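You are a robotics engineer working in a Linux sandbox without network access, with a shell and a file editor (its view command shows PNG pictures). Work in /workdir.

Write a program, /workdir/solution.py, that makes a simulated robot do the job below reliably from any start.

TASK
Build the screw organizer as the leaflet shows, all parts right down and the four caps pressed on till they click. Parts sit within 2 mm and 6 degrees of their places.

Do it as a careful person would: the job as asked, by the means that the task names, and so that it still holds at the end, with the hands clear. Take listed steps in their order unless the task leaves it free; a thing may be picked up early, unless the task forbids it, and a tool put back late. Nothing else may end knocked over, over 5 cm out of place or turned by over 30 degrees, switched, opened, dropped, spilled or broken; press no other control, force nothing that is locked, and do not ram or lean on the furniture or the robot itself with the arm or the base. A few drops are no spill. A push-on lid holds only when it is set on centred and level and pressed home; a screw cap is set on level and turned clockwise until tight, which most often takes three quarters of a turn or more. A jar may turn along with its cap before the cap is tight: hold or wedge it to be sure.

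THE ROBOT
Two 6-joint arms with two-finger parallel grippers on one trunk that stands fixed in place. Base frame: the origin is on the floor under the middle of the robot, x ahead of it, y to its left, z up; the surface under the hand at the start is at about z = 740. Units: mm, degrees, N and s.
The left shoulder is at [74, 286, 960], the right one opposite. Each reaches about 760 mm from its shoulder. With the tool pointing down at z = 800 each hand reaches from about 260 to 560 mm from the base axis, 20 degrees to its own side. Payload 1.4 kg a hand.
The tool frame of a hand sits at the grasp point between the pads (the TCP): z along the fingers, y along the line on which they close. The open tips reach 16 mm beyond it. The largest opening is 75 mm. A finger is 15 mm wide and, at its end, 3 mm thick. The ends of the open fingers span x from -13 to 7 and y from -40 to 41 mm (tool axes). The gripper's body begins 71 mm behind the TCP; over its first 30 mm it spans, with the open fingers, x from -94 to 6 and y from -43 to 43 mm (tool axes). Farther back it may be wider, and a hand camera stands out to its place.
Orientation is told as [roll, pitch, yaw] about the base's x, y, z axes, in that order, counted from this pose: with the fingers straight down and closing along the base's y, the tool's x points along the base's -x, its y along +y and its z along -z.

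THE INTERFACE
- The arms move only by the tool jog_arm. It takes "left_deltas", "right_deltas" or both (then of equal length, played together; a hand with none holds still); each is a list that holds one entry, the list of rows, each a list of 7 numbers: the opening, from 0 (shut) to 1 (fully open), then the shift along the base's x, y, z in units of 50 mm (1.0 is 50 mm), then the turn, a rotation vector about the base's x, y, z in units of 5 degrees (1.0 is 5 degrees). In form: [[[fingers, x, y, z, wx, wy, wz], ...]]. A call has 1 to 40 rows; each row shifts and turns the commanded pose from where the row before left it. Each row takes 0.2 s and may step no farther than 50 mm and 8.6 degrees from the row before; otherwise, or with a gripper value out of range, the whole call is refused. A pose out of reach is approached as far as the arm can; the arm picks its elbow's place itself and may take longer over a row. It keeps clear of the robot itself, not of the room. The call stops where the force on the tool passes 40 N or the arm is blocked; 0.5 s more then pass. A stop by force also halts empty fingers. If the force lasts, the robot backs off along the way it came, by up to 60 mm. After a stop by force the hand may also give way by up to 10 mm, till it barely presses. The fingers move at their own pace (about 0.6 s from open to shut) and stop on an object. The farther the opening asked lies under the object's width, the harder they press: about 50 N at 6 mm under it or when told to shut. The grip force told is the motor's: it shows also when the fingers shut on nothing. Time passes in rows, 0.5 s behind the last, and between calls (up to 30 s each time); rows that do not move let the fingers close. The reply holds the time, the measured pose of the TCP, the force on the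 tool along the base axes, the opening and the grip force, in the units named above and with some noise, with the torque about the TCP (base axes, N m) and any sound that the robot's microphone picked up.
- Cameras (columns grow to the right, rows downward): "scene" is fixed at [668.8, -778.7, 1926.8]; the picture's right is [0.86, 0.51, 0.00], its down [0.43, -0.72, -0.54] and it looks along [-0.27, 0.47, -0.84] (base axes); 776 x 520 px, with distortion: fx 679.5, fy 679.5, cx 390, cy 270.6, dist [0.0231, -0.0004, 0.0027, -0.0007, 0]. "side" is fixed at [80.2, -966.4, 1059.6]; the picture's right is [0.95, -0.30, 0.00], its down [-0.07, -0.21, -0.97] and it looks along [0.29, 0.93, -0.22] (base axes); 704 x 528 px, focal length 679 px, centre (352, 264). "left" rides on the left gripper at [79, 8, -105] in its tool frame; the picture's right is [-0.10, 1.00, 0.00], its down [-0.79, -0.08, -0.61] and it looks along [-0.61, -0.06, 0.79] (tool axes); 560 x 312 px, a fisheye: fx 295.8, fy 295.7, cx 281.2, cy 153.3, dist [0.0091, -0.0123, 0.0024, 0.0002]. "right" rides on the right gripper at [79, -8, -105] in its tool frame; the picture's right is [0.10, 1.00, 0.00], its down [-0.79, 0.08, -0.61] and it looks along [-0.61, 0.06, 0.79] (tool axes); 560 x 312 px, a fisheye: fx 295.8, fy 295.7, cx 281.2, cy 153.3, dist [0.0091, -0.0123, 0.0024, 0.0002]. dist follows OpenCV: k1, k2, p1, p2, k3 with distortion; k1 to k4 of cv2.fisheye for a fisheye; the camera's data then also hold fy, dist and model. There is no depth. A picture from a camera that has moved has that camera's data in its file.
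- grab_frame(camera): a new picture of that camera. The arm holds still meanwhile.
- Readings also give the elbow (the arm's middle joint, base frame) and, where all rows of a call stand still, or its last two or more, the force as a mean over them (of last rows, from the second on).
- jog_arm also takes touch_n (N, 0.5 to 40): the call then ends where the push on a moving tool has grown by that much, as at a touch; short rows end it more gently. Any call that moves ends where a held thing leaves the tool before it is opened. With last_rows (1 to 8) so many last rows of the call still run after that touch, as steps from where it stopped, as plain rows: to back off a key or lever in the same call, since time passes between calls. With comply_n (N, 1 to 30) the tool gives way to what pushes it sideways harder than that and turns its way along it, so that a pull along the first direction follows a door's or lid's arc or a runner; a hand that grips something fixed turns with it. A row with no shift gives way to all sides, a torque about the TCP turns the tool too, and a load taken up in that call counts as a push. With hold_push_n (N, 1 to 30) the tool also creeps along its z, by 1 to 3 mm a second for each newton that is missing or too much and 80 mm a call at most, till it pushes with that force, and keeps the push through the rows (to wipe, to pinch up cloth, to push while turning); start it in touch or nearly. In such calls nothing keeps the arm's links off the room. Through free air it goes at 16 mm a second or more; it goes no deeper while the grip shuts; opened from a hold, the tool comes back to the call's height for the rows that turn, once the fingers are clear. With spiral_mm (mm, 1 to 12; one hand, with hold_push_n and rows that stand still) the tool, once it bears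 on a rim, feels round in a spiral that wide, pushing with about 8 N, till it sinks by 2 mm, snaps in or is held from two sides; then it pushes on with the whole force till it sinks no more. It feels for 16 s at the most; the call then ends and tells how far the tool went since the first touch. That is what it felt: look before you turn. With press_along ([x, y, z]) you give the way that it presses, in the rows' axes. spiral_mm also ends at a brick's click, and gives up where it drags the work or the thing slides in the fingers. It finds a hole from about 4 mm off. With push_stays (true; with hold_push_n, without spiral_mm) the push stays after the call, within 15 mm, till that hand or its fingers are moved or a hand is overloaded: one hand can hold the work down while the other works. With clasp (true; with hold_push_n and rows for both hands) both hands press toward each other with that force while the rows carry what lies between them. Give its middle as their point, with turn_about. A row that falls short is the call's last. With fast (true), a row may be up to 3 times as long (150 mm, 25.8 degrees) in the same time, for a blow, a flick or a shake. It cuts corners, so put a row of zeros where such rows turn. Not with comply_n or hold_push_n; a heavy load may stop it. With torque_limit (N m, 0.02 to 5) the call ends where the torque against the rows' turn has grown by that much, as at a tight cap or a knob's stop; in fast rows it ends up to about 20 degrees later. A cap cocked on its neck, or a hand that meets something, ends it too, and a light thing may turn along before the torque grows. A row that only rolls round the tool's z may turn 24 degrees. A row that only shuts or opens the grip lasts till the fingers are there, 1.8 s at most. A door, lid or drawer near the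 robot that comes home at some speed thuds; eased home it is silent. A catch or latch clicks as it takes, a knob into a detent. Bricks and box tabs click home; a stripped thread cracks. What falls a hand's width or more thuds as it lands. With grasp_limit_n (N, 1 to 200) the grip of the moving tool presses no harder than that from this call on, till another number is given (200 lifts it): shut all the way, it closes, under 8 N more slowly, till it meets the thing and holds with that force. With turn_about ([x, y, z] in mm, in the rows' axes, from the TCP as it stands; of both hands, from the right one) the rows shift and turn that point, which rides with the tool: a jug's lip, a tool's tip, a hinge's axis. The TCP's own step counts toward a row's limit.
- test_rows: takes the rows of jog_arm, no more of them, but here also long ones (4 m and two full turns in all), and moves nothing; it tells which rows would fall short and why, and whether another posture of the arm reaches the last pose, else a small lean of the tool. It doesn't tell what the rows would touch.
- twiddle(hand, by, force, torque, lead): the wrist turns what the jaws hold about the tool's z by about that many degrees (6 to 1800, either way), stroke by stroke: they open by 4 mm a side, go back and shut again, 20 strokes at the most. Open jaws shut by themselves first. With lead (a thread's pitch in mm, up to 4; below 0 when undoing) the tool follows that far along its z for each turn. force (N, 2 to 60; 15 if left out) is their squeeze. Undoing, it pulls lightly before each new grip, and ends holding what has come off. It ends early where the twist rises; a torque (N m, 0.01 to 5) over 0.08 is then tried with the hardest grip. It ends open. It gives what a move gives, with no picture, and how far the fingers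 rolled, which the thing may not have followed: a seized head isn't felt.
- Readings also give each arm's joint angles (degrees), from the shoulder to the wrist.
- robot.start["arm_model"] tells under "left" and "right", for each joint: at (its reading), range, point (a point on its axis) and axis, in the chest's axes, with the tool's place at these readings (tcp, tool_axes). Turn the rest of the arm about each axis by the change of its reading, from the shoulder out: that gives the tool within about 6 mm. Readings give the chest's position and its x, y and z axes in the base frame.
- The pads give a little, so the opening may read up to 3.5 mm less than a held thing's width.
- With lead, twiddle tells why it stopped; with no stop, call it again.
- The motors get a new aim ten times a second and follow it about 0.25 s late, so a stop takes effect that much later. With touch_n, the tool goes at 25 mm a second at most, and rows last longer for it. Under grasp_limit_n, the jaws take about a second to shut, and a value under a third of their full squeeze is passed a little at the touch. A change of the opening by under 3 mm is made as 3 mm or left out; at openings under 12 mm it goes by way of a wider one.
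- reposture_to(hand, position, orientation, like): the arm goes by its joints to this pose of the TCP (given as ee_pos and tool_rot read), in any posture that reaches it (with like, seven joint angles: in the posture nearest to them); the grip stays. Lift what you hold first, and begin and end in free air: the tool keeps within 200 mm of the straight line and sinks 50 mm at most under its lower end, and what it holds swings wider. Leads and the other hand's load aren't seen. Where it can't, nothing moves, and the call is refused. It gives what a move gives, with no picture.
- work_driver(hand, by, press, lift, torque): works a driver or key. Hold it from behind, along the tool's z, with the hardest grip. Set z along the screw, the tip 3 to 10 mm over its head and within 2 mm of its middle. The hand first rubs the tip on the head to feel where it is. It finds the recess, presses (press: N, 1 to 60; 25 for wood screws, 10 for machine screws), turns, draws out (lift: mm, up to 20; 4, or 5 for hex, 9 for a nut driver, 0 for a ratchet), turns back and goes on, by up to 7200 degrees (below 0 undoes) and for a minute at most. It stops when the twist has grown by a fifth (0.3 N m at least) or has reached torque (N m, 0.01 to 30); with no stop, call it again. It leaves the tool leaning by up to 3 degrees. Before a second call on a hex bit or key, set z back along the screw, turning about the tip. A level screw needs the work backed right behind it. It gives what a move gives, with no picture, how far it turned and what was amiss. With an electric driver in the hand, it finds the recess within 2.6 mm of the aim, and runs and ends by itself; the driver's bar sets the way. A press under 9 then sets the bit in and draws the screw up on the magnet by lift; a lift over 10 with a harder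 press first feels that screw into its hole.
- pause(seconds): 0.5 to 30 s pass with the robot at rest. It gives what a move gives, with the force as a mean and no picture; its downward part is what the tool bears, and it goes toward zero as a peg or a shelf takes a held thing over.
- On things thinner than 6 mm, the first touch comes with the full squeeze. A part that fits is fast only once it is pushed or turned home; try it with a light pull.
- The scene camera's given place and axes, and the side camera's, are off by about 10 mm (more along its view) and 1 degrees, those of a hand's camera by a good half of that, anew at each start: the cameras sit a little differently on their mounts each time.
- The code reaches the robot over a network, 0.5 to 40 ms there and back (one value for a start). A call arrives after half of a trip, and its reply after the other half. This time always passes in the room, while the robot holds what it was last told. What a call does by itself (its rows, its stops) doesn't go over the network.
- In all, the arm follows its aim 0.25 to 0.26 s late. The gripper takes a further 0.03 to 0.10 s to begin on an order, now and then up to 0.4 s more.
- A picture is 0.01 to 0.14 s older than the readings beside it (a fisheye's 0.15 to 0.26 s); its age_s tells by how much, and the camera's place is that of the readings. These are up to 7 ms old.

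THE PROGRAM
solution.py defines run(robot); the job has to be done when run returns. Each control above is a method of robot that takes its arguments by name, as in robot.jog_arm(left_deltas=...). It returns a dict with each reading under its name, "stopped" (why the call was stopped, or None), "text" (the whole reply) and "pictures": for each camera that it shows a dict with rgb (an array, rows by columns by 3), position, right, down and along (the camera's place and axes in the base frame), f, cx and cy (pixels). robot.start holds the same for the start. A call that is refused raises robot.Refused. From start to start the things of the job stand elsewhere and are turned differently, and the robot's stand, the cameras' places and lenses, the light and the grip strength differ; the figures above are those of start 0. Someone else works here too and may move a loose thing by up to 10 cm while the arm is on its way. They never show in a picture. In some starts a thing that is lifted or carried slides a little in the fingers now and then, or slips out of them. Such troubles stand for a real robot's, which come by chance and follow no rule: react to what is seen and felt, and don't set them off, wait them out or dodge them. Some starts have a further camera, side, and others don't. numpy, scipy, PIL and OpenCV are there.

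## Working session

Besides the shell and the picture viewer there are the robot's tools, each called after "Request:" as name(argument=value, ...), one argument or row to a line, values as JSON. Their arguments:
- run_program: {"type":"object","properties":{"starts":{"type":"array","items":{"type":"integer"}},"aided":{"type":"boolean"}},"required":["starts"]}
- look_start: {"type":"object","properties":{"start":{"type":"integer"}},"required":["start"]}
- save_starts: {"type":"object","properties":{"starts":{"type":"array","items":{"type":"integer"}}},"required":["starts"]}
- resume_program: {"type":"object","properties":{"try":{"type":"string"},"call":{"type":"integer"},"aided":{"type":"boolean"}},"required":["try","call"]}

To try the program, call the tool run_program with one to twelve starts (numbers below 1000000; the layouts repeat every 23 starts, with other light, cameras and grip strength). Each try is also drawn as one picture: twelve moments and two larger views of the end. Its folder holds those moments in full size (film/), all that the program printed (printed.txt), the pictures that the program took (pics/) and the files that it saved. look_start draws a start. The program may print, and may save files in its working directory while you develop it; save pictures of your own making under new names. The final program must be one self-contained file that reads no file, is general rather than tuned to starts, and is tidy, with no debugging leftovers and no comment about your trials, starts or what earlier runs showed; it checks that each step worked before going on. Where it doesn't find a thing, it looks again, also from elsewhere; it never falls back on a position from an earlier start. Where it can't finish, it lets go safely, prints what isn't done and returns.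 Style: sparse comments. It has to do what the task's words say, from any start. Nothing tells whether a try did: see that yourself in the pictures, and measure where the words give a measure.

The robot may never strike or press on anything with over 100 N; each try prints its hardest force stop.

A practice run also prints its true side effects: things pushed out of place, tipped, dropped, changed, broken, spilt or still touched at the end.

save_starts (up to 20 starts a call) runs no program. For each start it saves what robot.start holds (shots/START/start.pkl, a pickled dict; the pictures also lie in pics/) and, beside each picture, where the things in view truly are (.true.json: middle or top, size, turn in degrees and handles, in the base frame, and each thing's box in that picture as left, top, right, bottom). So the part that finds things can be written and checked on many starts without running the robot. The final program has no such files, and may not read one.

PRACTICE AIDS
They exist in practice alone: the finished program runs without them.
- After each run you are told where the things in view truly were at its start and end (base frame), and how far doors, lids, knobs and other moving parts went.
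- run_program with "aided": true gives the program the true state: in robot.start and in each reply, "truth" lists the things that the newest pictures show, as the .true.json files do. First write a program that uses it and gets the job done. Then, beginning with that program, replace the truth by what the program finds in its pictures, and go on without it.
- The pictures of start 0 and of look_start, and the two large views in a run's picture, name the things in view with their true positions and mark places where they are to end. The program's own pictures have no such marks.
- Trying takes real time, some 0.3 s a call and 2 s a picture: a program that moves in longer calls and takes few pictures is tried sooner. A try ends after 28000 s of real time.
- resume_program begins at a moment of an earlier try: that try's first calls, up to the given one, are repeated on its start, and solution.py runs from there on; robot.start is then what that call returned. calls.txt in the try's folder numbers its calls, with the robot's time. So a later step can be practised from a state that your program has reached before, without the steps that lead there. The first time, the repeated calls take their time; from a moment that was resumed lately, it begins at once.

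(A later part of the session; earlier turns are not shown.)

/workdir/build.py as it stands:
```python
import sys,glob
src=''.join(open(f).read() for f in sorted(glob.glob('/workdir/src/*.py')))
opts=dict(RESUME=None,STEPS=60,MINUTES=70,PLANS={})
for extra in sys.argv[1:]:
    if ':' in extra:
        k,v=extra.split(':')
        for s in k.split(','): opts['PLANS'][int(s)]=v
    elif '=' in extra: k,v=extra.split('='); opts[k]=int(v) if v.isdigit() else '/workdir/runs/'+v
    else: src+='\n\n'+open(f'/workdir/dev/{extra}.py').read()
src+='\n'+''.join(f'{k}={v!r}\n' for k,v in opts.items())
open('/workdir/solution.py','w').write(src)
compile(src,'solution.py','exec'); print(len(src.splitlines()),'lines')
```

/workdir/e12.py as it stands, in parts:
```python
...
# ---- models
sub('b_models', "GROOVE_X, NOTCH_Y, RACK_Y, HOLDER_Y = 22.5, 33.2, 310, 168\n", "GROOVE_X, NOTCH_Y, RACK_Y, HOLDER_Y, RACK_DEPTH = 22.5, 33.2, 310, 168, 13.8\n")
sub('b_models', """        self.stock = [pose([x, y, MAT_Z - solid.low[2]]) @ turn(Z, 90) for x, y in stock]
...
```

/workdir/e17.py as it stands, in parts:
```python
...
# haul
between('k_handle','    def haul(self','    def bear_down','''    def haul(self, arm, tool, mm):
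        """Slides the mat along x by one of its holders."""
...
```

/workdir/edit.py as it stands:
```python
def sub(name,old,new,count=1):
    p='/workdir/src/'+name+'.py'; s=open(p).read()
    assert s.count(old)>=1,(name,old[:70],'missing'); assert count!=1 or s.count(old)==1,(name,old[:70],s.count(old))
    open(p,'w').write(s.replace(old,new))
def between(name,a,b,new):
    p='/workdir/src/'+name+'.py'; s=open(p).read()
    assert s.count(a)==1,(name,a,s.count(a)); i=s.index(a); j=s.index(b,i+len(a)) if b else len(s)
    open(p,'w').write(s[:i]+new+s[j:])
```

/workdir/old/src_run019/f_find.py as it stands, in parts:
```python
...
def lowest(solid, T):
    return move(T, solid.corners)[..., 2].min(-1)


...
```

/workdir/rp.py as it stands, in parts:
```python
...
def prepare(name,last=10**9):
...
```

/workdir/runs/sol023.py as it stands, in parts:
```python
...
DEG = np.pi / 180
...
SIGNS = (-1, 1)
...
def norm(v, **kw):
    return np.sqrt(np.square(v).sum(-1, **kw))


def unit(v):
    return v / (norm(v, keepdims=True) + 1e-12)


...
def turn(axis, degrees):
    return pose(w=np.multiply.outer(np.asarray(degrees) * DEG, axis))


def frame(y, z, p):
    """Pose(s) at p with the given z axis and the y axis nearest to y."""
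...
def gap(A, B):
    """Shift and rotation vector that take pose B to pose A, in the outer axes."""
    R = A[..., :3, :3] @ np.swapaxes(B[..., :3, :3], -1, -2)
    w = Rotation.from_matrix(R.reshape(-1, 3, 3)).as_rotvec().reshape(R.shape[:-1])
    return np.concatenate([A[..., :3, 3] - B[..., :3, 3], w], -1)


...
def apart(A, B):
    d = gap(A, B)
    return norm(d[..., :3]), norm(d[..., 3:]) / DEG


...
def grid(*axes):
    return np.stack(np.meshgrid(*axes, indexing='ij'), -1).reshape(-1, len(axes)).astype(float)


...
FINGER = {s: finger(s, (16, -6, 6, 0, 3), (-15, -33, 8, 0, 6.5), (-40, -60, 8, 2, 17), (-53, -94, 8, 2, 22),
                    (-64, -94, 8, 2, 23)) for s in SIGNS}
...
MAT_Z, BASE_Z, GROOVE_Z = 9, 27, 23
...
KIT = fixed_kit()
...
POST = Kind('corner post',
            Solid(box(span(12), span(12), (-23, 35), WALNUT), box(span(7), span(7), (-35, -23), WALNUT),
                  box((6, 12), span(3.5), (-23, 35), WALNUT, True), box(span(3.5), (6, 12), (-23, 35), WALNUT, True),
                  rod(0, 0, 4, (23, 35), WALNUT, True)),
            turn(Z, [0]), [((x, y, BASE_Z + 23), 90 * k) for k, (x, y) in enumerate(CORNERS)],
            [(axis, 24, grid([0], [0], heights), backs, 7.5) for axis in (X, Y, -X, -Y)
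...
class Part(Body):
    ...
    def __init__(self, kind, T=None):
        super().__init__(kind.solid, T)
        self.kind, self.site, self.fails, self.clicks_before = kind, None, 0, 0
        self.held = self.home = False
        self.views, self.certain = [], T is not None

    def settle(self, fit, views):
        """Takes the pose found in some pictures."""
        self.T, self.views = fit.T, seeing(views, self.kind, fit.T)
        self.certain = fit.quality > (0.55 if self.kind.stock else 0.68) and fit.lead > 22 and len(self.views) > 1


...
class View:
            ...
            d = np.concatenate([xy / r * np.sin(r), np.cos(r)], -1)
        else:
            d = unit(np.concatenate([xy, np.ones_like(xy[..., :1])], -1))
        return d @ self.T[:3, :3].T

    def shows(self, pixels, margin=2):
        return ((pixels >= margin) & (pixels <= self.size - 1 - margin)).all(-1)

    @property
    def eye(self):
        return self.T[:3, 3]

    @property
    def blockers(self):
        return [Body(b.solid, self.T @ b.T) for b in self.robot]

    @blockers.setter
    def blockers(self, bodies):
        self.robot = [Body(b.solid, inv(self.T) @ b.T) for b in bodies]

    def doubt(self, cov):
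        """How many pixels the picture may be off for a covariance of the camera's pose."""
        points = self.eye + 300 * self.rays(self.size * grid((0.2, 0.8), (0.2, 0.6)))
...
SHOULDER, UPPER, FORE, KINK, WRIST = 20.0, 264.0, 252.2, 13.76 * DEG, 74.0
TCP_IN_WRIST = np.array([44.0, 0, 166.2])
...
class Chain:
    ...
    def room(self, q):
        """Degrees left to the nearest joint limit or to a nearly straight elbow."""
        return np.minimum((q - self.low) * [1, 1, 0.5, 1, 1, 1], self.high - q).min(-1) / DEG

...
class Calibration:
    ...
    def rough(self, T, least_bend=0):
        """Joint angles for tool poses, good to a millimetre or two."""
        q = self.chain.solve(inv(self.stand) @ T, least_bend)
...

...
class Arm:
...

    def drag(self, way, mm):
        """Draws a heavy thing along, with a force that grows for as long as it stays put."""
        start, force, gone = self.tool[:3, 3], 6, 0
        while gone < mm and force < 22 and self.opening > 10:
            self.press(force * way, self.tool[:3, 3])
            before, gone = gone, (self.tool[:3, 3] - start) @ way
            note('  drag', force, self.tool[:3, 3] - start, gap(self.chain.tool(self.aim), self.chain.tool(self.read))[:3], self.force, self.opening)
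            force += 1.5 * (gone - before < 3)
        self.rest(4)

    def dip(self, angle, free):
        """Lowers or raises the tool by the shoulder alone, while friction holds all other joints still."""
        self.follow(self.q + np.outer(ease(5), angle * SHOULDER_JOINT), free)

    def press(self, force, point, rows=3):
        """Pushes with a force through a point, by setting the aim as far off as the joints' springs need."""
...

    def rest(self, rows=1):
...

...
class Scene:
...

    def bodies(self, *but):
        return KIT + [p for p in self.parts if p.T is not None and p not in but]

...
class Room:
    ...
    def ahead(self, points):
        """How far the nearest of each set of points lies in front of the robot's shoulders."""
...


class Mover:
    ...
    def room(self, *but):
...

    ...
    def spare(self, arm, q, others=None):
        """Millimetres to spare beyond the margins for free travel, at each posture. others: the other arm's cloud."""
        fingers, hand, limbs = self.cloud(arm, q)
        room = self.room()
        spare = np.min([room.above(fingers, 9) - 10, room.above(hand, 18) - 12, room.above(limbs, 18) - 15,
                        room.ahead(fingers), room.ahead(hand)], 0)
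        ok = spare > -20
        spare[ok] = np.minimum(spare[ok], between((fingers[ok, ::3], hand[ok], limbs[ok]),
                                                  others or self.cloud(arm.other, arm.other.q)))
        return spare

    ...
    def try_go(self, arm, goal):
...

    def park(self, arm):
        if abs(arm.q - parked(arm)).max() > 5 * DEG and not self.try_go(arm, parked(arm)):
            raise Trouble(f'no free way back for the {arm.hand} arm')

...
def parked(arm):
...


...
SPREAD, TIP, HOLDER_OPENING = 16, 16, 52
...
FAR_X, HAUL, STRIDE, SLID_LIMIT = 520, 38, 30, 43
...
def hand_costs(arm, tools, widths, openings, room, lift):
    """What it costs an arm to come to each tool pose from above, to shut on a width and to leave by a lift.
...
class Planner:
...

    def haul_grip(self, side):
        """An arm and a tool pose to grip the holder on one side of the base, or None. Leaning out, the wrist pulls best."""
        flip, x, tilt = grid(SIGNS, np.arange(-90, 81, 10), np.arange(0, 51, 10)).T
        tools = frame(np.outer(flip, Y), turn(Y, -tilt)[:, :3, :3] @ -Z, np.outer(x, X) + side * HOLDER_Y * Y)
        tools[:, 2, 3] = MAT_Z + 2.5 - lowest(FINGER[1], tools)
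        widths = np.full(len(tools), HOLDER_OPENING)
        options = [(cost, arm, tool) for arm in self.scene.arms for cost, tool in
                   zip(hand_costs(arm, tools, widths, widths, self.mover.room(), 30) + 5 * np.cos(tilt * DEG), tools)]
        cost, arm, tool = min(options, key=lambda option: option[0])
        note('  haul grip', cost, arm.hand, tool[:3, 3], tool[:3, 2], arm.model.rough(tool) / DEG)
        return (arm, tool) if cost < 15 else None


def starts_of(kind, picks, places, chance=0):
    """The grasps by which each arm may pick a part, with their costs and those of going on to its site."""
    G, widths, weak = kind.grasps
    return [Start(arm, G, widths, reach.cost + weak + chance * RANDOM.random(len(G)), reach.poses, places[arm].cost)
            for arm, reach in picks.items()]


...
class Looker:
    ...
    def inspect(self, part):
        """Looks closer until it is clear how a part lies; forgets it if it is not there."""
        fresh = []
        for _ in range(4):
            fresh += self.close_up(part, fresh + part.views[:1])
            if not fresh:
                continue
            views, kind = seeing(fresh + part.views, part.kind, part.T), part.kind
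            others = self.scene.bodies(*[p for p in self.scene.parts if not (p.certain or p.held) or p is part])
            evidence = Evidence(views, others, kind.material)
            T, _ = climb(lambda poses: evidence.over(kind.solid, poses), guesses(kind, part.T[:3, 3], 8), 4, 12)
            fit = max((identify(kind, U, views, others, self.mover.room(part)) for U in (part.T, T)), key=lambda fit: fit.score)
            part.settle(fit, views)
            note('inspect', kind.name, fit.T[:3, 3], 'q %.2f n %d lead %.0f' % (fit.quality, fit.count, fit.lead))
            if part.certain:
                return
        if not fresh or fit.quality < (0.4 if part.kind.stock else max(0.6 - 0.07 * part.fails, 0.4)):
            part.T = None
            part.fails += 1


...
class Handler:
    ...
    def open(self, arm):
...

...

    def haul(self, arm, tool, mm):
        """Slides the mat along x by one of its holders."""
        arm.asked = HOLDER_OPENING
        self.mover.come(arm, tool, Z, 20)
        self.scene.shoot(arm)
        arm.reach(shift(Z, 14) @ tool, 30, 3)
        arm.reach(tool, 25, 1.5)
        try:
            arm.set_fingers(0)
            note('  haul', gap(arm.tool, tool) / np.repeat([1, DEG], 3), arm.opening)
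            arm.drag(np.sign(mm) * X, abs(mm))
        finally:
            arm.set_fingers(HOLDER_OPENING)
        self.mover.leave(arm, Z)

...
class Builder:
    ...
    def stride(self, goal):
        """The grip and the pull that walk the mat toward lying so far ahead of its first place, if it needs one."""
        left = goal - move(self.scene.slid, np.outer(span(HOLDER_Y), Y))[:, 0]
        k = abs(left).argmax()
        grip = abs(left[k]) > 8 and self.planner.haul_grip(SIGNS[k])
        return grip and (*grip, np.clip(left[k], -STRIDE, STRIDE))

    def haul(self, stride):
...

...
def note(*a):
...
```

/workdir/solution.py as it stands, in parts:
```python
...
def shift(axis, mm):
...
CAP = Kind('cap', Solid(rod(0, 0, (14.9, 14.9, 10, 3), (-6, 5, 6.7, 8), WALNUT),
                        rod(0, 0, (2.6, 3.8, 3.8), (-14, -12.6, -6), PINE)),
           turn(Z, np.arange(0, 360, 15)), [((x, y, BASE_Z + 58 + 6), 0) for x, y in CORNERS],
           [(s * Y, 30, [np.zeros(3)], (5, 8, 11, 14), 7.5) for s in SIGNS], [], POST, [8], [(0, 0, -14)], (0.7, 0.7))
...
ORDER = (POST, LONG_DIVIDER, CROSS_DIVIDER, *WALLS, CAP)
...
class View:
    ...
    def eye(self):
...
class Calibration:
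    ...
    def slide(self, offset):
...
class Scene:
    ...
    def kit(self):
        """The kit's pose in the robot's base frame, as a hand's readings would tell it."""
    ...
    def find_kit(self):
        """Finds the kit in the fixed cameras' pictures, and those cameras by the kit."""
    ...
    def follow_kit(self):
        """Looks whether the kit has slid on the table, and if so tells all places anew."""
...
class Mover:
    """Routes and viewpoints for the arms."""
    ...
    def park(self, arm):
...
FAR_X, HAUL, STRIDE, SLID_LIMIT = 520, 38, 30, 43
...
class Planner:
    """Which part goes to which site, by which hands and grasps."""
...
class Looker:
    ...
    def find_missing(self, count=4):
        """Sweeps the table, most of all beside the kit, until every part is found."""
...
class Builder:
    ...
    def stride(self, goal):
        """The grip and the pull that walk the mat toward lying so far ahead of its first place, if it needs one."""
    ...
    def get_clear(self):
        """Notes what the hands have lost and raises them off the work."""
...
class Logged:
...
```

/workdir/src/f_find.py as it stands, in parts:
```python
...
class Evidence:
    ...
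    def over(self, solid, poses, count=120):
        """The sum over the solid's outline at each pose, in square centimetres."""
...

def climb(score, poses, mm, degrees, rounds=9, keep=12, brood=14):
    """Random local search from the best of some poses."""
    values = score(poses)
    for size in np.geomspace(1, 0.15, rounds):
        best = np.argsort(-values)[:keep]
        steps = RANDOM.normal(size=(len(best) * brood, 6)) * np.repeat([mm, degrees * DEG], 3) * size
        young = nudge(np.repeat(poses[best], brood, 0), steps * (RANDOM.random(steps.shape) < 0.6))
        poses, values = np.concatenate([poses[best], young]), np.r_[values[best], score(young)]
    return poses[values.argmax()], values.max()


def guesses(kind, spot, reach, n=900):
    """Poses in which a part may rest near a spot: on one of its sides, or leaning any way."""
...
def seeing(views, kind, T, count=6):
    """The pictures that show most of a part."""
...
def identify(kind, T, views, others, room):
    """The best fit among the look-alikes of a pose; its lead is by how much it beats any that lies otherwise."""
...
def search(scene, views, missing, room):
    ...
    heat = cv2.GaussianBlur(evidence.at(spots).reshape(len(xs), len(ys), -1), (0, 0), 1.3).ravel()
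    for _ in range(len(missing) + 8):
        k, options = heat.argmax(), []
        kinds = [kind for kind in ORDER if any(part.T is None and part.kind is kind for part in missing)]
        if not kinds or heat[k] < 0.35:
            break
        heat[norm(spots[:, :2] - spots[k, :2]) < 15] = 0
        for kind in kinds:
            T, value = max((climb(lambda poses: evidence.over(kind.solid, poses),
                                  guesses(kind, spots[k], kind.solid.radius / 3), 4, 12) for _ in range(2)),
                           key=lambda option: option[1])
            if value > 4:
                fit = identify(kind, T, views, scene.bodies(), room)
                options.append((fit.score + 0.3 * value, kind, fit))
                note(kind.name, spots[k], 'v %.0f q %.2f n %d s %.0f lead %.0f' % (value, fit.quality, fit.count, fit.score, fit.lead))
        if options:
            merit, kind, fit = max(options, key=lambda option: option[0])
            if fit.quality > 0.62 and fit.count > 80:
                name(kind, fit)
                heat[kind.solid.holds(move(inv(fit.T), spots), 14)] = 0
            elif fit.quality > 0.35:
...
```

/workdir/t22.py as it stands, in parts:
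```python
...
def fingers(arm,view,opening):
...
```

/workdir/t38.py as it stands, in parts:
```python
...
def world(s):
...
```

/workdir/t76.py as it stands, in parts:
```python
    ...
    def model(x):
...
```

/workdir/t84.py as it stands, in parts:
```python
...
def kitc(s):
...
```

```bash
cd /workdir && cp -r src old/src_run023 && cat > e18.py <<'EOF'
from edit import *
between('h_plan','    def haul_grip(self, side):','\n\ndef starts_of','''    def haul_grip(self, side, way):
        """An arm and a tool pose to draw the mat by a holder or a rail on one side of the base, or None.

        The wrist bears the less, the farther out the grip is and the more nearly the pull goes along the fingers.
        """
        bars = [body.solid.centre[1] for body in KIT if side * body.solid.centre[1] > 150]
        flip, x, y, tilt = grid(SIGNS, np.arange(-90, 81, 10), bars, np.arange(-30, 51, 10)).T
        tools = frame(np.outer(flip, Y), turn(Y, -tilt)[:, :3, :3] @ -Z, np.outer(x, X) + np.outer(y, Y))
        tools[:, 2, 3] = MAT_Z + 2.5 - lowest(FINGER[1], tools)
        strain = norm(np.cross(tools[:, :3, :3] @ (TCP_IN_WRIST + WRIST * Z), way)) * (np.hypot(y / 415, 1) - abs(y / 415))
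        widths = np.full(len(tools), HOLDER_OPENING)
        options = [(cost, arm, tool) for arm in self.scene.arms for cost, tool in
                   zip(hand_costs(arm, tools, widths, widths, self.mover.room(), 30) + strain / 15, tools)]
        cost, arm, tool = min(options, key=lambda option: option[0])
        note('  haul grip', cost, arm.hand, tool[:3, 3], tool[:3, 2], arm.model.rough(tool) / DEG, strain[apart(tools, tool)[0].argmin()])
        return (arm, tool) if cost < 22 else None
''')
sub('p_main','''        grip = abs(left[k]) > 8 and self.planner.haul_grip(SIGNS[k])
        return grip and (*grip, np.clip(left[k], -STRIDE, STRIDE))''','''        way = unit(np.sign(left[k]) * X + 0.45 * Z)
        grip = abs(left[k]) > 8 and self.planner.haul_grip(SIGNS[k], way)
        return grip and (*grip, way, min(abs(left[k]), STRIDE))''')
sub('k_handle','''    def haul(self, arm, tool, mm):
        """Slides the mat along x by one of its holders."""''','''    def haul(self, arm, tool, way, mm):
        """Slides the mat by one of its holders or rails."""''')
sub('k_handle','arm.drag(np.sign(mm) * X, abs(mm))','arm.drag(way, mm)')
between('d_arm','    def drag(self, way, mm):','    def dip(','''    def drag(self, way, mm):
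        """Draws a heavy thing over the table, with a force that grows for as long as it stays put."""
        start, force, gone = self.tool[:3, 3], 6, 0
        while gone < mm and self.opening > 6 and apart(*self.chain.tool(np.array([self.aim, self.read])))[0] < 88:
            self.press(force * way, self.tool[:3, 3])
            before, gone = gone, (self.tool[:3, 3] - start) @ unit(way * [1, 1, 0])
            note('  drag', force, self.tool[:3, 3] - start, gap(self.chain.tool(self.aim), self.chain.tool(self.read))[:3], self.force, self.opening)
            force += 1.2 * (gone - before < 3)
            if force > 20:
                break
        self.rest(4)

''')
sub('b_models','self.views, self.certain = [], T is not None','self.views, self.certain, self.quality = [], T is not None, 0')
sub('b_models','self.T, self.views = fit.T, seeing(views, self.kind, fit.T)','self.T, self.views, self.quality = fit.T, seeing(views, self.kind, fit.T), fit.quality')
sub('e_scene','''    def bodies(self, *but):''','''    @property
    def unseen_top(self):
        """How high a post may stand anywhere, while one is not clearly found."""
        vague = [p for p in self.parts if p.kind is POST and (p.T is None or p in self.loose and p.quality < 0.55)]
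        return MAT_Z + 70 if vague else 0

    def bodies(self, *but):''')
sub('g_room','''                        room.ahead(fingers), room.ahead(hand)], 0)''','''                        room.ahead(fingers), room.ahead(hand),
                        np.hstack([fingers, hand])[..., 2].min(-1) - self.scene.unseen_top - 10], 0)''')
sub('g_room','''        if abs(arm.q - parked(arm)).max() > 5 * DEG and not self.try_go(arm, parked(arm)):
            raise''','''        def home(arm):
            return abs(arm.q - parked(arm)).max() < 5 * DEG or self.try_go(arm, parked(arm))

        if not (home(arm) or home(arm.other) and home(arm)):
            raise''')
sub('j_look','seeing(fresh + part.views, part.kind, part.T)','seeing(list(dict.fromkeys(fresh + part.views)), part.kind, part.T)')
sub('j_look','''            T, _ = climb(lambda poses: evidence.over(kind.solid, poses), guesses(kind, part.T[:3, 3], 8), 4, 12)
            fit = max((identify(kind, U, views, others, self.mover.room(part)) for U in (part.T, T)), key=lambda fit: fit.score)''',
'''            poses = [part.T] + [T for T, _ in evidence.likely(kind, part.T[:3, 3], 8 if part.quality > 0.55 else 14)]
            fit = max((identify(kind, T, views, others, self.mover.room(part)) for T in poses), key=lambda fit: fit.score)''')
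sub('f_find','''

def climb(''','''
    def likely(self, kind, spot, reach):
        """The best standing pose and the best other one for a part near a spot, where these are any good, with their sums."""
        found = []
        for standing in (True, False):
            batches = [poses[(abs(poses[:, 2, 2]) > 0.9) == standing] for poses in (guesses(kind, spot, reach) for _ in range(2))]
            found.append(max((climb(lambda poses: self.over(kind.solid, poses), poses, 4, 12) for poses in batches),
                             key=lambda option: option[1]))
        least = max(4, 0.8 * max(value for _, value in found))
        return [(T, value) for T, value in found if value > least]


def climb(''')
sub('f_find','batches = [poses','flocks = [poses'); sub('f_find','for poses in batches),','for poses in flocks),')
sub('f_find','''            T, value = max((climb(lambda poses: evidence.over(kind.solid, poses),
                                  guesses(kind, spots[k], kind.solid.radius / 3), 4, 12) for _ in range(2)),
                           key=lambda option: option[1])
            if value > 4:
''','''            for T, value in evidence.likely(kind, spots[k], kind.solid.radius / 3):
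''')
EOF
PYTHONPATH=. python e18.py && grep -n "self.mover.spare(\|self.spare(" src/*.py; cat t38.py | head -40
cat > t97.py <<'EOF'
from rp import *
import time
from tools import truth
for name in sys.argv[1:]:
    G,rob,go=prepare(name)
    exec(open('/workdir/src/f_find.py').read(),G)
    sc=[]
    def ins(self,part): raise Done
    os_=G['search']
    def se(scene,*a):
        t=time.time(); os_(scene,*a); print(name,'%.0f s'%(time.time()-t))
        for p in scene.parts:
            if p.kind.name in('cap','corner post'): print('  ',p.kind.name,None if p.T is None else (p.T[:3,3].round(),p.T[:3,2].round(2),p.certain))
        raise Done
    G['search']=se
    go()
EOF
(python t97.py 023_start112 > t97a.txt 2>&1 &) ; python t97.py 021_start132; sleep 20; cat t97a.txt
```

```text
src/g_room.py:89:        ends = np.minimum(self.spare(arm, np.array([arm.q, goal])), 0)
src/g_room.py:103:            if all((self.spare(arm, path[k::4]) > least[k::4]).all() for k in (1, 3, 0, 2) if k < len(path)):
src/g_room.py:141:            own = self.spare(arm, q, NOBODY)
src/g_room.py:149:        return arm.model.tool(q[np.minimum(self.spare(arm, q[:count], NOBODY), 2).argmax()])
src/g_room.py:163:        k = np.minimum(self.spare(arm, q[:count]), 2).argmax()
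src/g_room.py:186:            found += list(k[self.spare(arm, q[k], others) > 3])
src/p_main.py:166:            if self.mover.spare(arm, arm.q[None], NOBODY)[0] < 0:
from env import *
def world(s):
    sc=Scene(Fake(load(s))); K=kitT(s)
    for a in sc.arms: a.model.kit=K; a.model.x[0]=0
    t=truth(s); posts=[p for p in sc.parts if p.kind is POST]; caps=[p for p in sc.parts if p.kind is CAP]
    for o in t:
        c=np.array(o['centre'])-K[:3,3]; yaw=o['yaw']
        if 'corner post' in o['name']:
            p=posts.pop(); p.T=pose(c)@turn(Z,yaw)@(np.eye(4) if c[2]>30 else turn(X,90*(1 if c[1]%2<1 else -1))@turn(Z,90*RANDOM.integers(4))); p.info=o
        if 'cap' in o['name']:
            p=caps.pop(); p.info=o
            p.T=pose(c)@turn(Z,yaw)@turn(Y,o['tilt'])@shift(Z,3)
            p.T=shift(Z,max(0,-lowest(CAP.solid,p.T)))@p.T
    sc.parts=[p for p in sc.parts if p.T is not None]
    return sc
if __name__=='__main__':
  for s in (map(int,sys.argv[1:]) if sys.argv[1:] else range(23)):
    sc=world(s); mv=Mover(sc); out=[]; t0=time.time()
    for kind in ORDER:
        parts=[p for p in sc.parts if p.kind is kind]; gc=kind.grasps[2]
        pick={(a,p):Reach(a,kind,p.T,mv.room(p),20,7).cost for a in sc.arms for p in parts}
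        place={(a,k):Reach(a,kind,S,mv.room(*parts),kind.entry+8,4).cost for a in sc.arms for k,S in enumerate(kind.sites)}
        D=np.array([[min((pick[a,p]+place[a,k]+gc).min() for a in sc.arms) for k in range(len(kind.sites))] for p in parts])
        best=min(itertools.permutations(range(len(kind.sites)),len(parts)),key=lambda pm:sum(min(D[i,k],50) for i,k in enumerate(pm)))
        txt=''
        for i,k in enumerate(best):
            p=parts[i]; f=lambda tab,x:''.join(a.hand[0] for a in sc.arms if tab[a,x].min()<NEVER) or '-'
            txt+=' %.1f'%D[i,k] if D[i,k]<NEVER else ' [%s>%s %s]'%(f(pick,p),f(place,k),getattr(p,'info',{}).get('tilt',''))
        for i,k in enumerate(best): parts[i].T=kind.sites[k]
        out.append(txt)
    print(s,kitc(s).astype(int),' |'.join(out),flush=True)
021_start132 58 s
   corner post (array([-56., 224.,  21.]), array([-0.76,  0.66,  0.  ]), True)
   corner post (array([-188.,  322.,   12.]), array([-1.  ,  0.06,  0.  ]), True)
   corner post (array([124., 197.,  35.]), array([-0., -0.,  1.]), True)
   corner post (array([177., 283.,  35.]), array([-0., -0.,  1.]), True)
   cap (array([ 136., -145.,   13.]), array([0., 0., 1.]), True)
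   cap (array([-171., -239.,    8.]), array([-0., -0., -1.]), True)
   cap (array([  29., -168.,   25.]), array([ 0., -0.,  1.]), True)
   cap (array([ -29., -168.,   25.]), array([0., 0., 1.]), True)
home 0
023_start112 76 s
   corner post (array([ 29., 168.,  45.]), array([ 0., -0.,  1.]), True)
   corner post (array([-175., -171.,   35.]), array([-0., -0.,  1.]), True)
   corner post (array([-162.,  -45.,   35.]), array([-0., -0.,  1.]), True)
   corner post (array([142., 212.,  35.]), array([-0.,  0.,  1.]), True)
   cap (array([  29., -168.,   25.]), array([0., 0., 1.]), True)
   cap (array([ -58., -201.,   22.]), array([ 0.08, -0.56,  0.82]), np.False_)
   cap (array([138., -82.,  13.]), array([ 0.54, -0.05,  0.84]), True)
   cap (array([-153., -120.,   13.]), array([-0.,  0.,  1.]), np.False_)
```

```bash
cd /workdir && cat > t90.py <<'EOF'
from t38 import *
for s in (7,10,20,22):
    sc=world(s); mv=Mover(sc); pl=Planner(sc,mv)
    for p,site in zip([p for p in sc.parts if p.kind is POST],POST.sites): p.T=p.site=site; p.home=True
    print(s,kitc(s),[p.T[:2,3].round().tolist() for p in sc.parts if p.kind is CAP])
    for side in SIGNS: pl.haul_grip(side,unit(-X+.45*Z))
    for kind in ORDER:
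        for p,site in zip([p for p in sc.parts if p.kind is kind],kind.sites): p.T=p.site=site; p.home=True
    for a in sc.arms: a.model.slide(shift(X,-45))
    for side in SIGNS: pl.haul_grip(side,unit(X+.45*Z))
EOF
python t90.py; cat > dev/haul.py <<'EOF'
def run(robot):
    robot=Logged(robot); b=Builder(robot); sc=b.scene
    try:
        sc.find_kit(); b.looker.find_missing()
        note('kit at',sc.kit[:3,3])
        for goal in (-HAUL,0):
            for _ in range(4 if goal else 2):
                s=b.stride(goal)
                if not s: break
                note('STRIDE',s[2:],'call',robot.n)
                try: b.handler.haul(*s)
                except Trouble as e: note('TROUBLE',e); b.get_clear()
                sc.follow_kit(); note('slid',gap(sc.slid,np.eye(4))/np.repeat([1,DEG],3),'call',robot.n)
        for a in sc.arms: b.mover.park(a)
    except Exception:
        import traceback; note(traceback.format_exc())
EOF
python build.py log haul && python lint.py; cp solution.py runs/sol024.py
```

```text
7 [ 545. -220.] [[123.0, -101.0], [29.0, -168.0], [-29.0, -168.0], [-87.0, -168.0]]
  haul grip 6.191235357077403 right [ -80.   -168.     26.38] [ 0.77  0.   -0.64] [-16.06  31.03 137.61 -38.35 -12.3  -10.48] 72.54613704962692
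  haul grip 6.149077246307214 right [-90.   168.    26.38] [ 0.77  0.   -0.64] [ 39.94  38.58 118.13 -20.06  29.58  28.29] 72.54613704962692
  haul grip 7.194772789594017 right [ -90.  -364.    27.5] [ 0.  0. -1.] [-35.79  59.11  63.41  56.6   -0.   -35.79] 107.41776894466418
  haul grip 6.233454338258272 left [-90.   355.    28.59] [-0.34  0.   -0.94] [-20.22  66.44  55.57  76.2    6.84 -19.09] 93.40205443703256
10 [ 545. -220.] [[131.0, -147.0], [29.0, -168.0], [-29.0, -168.0], [-136.0, -214.0]]
  haul grip 6.191371831795582 right [ -80.   -168.     26.38] [ 0.77  0.   -0.64] [-16.06  31.02 137.64 -38.36 -12.3  -10.49] 72.54613704962692
  haul grip 6.149038630266583 right [-90.   168.    26.38] [ 0.77  0.   -0.64] [ 39.95  38.57 118.15 -20.07  29.59  28.3 ] 72.54613704962692
  haul grip 7.194258701971857 right [ -90.  -364.    27.5] [ 0.  0. -1.] [-35.79  59.09  63.45  56.58  -0.   -35.79] 107.41776894466418
  haul grip 6.227054066060431 left [-90.   355.    28.59] [-0.34  0.   -0.94] [-20.22  66.41  55.62  76.17   6.84 -19.09] 93.40205443703256
20 [ 545. -220.] [[138.0, -81.0], [29.0, -168.0], [-58.0, -201.0], [-153.0, -120.0]]
  haul grip 7.018024732020853 right [ -10.   -168.     26.38] [ 0.77  0.   -0.64] [-13.19  38.94 119.86 -29.   -10.12  -8.57] 72.54613704962692
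  haul grip 6.148998559763378 right [-90.   168.    26.38] [ 0.77  0.   -0.64] [ 39.96  38.57 118.17 -20.09  29.6   28.31] 72.54613704962692
  haul grip 7.193637702228403 right [ -90.  -364.    27.5] [ 0.  0. -1.] [-35.8   59.08  63.5   56.54  -0.   -35.8 ] 107.41776894466418
  haul grip 6.218558291960855 left [-90.   355.    28.59] [-0.34  0.   -0.94] [-20.23  66.39  55.68  76.12   6.85 -19.1 ] 93.40205443703256
22 [ 545. -120.] [[87.0, -168.0], [29.0, -168.0], [-29.0, -168.0], [-126.0, -150.0]]
  haul grip 6.211626503757653 right [ -80.   -168.     26.38] [ 0.77  0.   -0.64] [  2.25  29.94 140.89 -41.62   1.73   1.44] 72.54613704962692
  haul grip 6.150583510839871 left [-90.   168.    26.38] [ 0.77  0.   -0.64] [-40.4   38.94 117.33 -19.43 -29.9  -28.68] 72.54613704962692
  haul grip 6.3181132974296075 right [ -90.  -364.    28.3] [-0.17  0.   -0.98] [-23.54  56.85  70.49  61.17   4.01 -23.22] 101.18791186079922
  haul grip 5.725859422127902 left [-90.   355.    28.59] [-0.34  0.   -0.94] [-8.25 60.19 68.38 70.63  2.84 -7.76] 93.40205443703256
2898 lines
unused STEPS
unused PLANS
unused RESUME
unused MINUTES
attrs never stored ['G', 'HALF', 'SPOTS', 'deadline', 'equations', 'flush', 'format_exc', 'grab_frame', 'jog_arm', 'neighbors', 'onward', 'reposture_to', 'setter', 'simplices', 'suppress', 'time', 'widths']
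attrs never read ['flat', 't']
```

Request:
run_program(
  starts=[114,112,102],
)

```text
start 114: the program ran to its end; ended at 261 s after 141 calls; force stops 0; side effects: none; picture: runs/024_start114/film.png
truly, at the start (base frame, mm): corner post middle [514.0, 93.0, 784.0], turned 21.0 degrees; corner post middle [391.0, -222.0, 775.0], turned 49.0 degrees; corner post middle [691.0, 183.0, 775.0], turned 69.0 degrees; corner post middle [699.0, 54.0, 752.0], turned 72.0 degrees; long wall middle [632.0, 190.0, 778.0], turned -90.0 degrees; long wall middle [574.0, 190.0, 778.0], turned -90.0 degrees; short wall middle [516.0, 190.0, 778.0], turned -90.0 degrees; short wall middle [458.0, 190.0, 778.0], turned -90.0 degrees; long divider middle [574.0, -430.0, 777.0], turned -90.0 degrees; cross divider middle [458.0, -430.0, 775.0], turned -90.0 degrees; long divider middle [632.0, -430.0, 777.0], turned -90.0 degrees; cross divider middle [516.0, -430.0, 775.0], turned -90.0 degrees; post cap middle [420.0, -271.0, 751.0], turned 125.0 degrees; post cap middle [516.0, -288.0, 762.0], turned -90.0 degrees; post cap middle [574.0, -288.0, 762.0], turned -90.0 degrees; post cap middle [632.0, -288.0, 762.0], turned -90.0 degrees
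truly, at the end (base frame, mm): corner post middle [490.0, 93.0, 784.0], turned 22.0 degrees; corner post middle [391.0, -222.0, 775.0], turned 49.0 degrees; corner post middle [691.0, 183.0, 775.0], turned 69.0 degrees; corner post middle [699.0, 54.0, 752.0], turned 72.0 degrees; long wall middle [606.0, 192.0, 778.0], turned -89.0 degrees; long wall middle [548.0, 191.0, 778.0], turned -89.0 degrees; short wall middle [489.0, 190.0, 778.0], turned -89.0 degrees; short wall middle [431.0, 188.0, 778.0], turned -89.0 degrees; long divider middle [562.0, -429.0, 777.0], turned -89.0 degrees; cross divider middle [446.0, -432.0, 775.0], turned -89.0 degrees; long divider middle [620.0, -428.0, 777.0], turned -89.0 degrees; cross divider middle [504.0, -431.0, 775.0], turned -89.0 degrees; post cap middle [401.0, -272.0, 751.0], turned 118.0 degrees; post cap middle [501.0, -288.0, 762.0], turned -88.0 degrees; post cap middle [559.0, -287.0, 762.0], turned -89.0 degrees; post cap middle [617.0, -286.0, 762.0], turned -89.0 degrees

start 112: the program ran to its end; ended at 260 s after 124 calls; force stops 0; side effects: og post on the floor; picture: runs/024_start112/film.png
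truly, at the start (base frame, mm): corner post middle [370.0, -391.0, 775.0], turned -85.0 degrees; corner post middle [383.0, -265.0, 775.0], turned -46.0 degrees; corner post middle [574.0, -52.0, 785.0], turned -90.0 degrees; corner post middle [687.0, -8.0, 775.0], turned 126.0 degrees; long wall middle [632.0, 90.0, 778.0], turned -90.0 degrees; long wall middle [574.0, 90.0, 778.0], turned -90.0 degrees; short wall middle [516.0, 90.0, 778.0], turned -90.0 degrees; short wall middle [458.0, 90.0, 778.0], turned -90.0 degrees; long divider middle [574.0, -530.0, 777.0], turned -90.0 degrees; cross divider middle [458.0, -530.0, 775.0], turned -90.0 degrees; long divider middle [632.0, -530.0, 777.0], turned -90.0 degrees; cross divider middle [516.0, -530.0, 775.0], turned -90.0 degrees; post cap middle [392.0, -340.0, 751.0], turned -68.0 degrees; post cap middle [487.0, -419.0, 760.0], turned -94.0 degrees; post cap middle [574.0, -388.0, 762.0], turned -90.0 degrees; post cap middle [682.0, -302.0, 751.0], turned 27.0 degrees
truly, at the end (base frame, mm): corner post middle [736.0, -1157.0, 12.0], turned 150.0 degrees; corner post middle [381.0, -265.0, 775.0], turned -46.0 degrees; corner post middle [537.0, -54.0, 785.0], turned -92.0 degrees; corner post middle [687.0, -8.0, 775.0], turned 126.0 degrees; long wall middle [596.0, 88.0, 778.0], turned -90.0 degrees; long wall middle [538.0, 88.0, 778.0], turned -90.0 degrees; short wall middle [480.0, 88.0, 778.0], turned -90.0 degrees; short wall middle [422.0, 89.0, 778.0], turned -90.0 degrees; long divider middle [538.0, -533.0, 777.0], turned -90.0 degrees; cross divider middle [421.0, -533.0, 775.0], turned -90.0 degrees; long divider middle [596.0, -532.0, 777.0], turned -90.0 degrees; cross divider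 middle [480.0, -533.0, 775.0], turned -90.0 degrees; post cap middle [376.0, -342.0, 751.0], turned -73.0 degrees; post cap middle [450.0, -422.0, 760.0], turned -94.0 degrees; post cap middle [539.0, -391.0, 762.0], turned -90.0 degrees; post cap middle [682.0, -302.0, 751.0], turned 27.0 degrees

start 102: the program ran to its end; ended at 259 s after 146 calls; force stops 0; side effects: none; picture: runs/024_start102/film.png
truly, at the start (base frame, mm): corner post middle [401.0, -246.0, 775.0], turned -129.0 degrees; corner post middle [398.0, 144.0, 775.0], turned 155.0 degrees; corner post middle [669.0, 42.0, 775.0], turned -163.0 degrees; corner post middle [716.0, 18.0, 775.0], turned -154.0 degrees; long wall middle [632.0, 90.0, 778.0], turned -90.0 degrees; long wall middle [574.0, 90.0, 778.0], turned -90.0 degrees; short wall middle [516.0, 90.0, 778.0], turned -90.0 degrees; short wall middle [458.0, 90.0, 778.0], turned -90.0 degrees; long divider middle [574.0, -530.0, 777.0], turned -90.0 degrees; cross divider middle [458.0, -530.0, 775.0], turned -90.0 degrees; long divider middle [632.0, -530.0, 777.0], turned -90.0 degrees; cross divider middle [516.0, -530.0, 775.0], turned -90.0 degrees; post cap middle [409.0, -436.0, 751.0], turned 87.0 degrees; post cap middle [516.0, -388.0, 762.0], turned -90.0 degrees; post cap middle [574.0, -388.0, 762.0], turned -90.0 degrees; post cap middle [678.0, -367.0, 751.0], turned 172.0 degrees
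truly, at the end (base frame, mm): corner post middle [393.0, -246.0, 775.0], turned -131.0 degrees; corner post middle [381.0, 142.0, 775.0], turned 163.0 degrees; corner post middle [669.0, 42.0, 775.0], turned -163.0 degrees; corner post middle [716.0, 18.0, 775.0], turned -154.0 degrees; long wall middle [598.0, 89.0, 778.0], turned -88.0 degrees; long wall middle [539.0, 87.0, 778.0], turned -88.0 degrees; short wall middle [481.0, 85.0, 778.0], turned -88.0 degrees; short wall middle [423.0, 84.0, 778.0], turned -88.0 degrees; long divider middle [558.0, -533.0, 777.0], turned -88.0 degrees; cross divider middle [442.0, -536.0, 775.0], turned -88.0 degrees; long divider middle [616.0, -531.0, 777.0], turned -88.0 degrees; cross divider middle [500.0, -535.0, 775.0], turned -88.0 degrees; post cap middle [401.0, -436.0, 751.0], turned 91.0 degrees; post cap middle [495.0, -393.0, 762.0], turned -88.0 degrees; post cap middle [554.0, -391.0, 762.0], turned -88.0 degrees; post cap middle [678.0, -367.0, 751.0], turned 172.0 degrees
```

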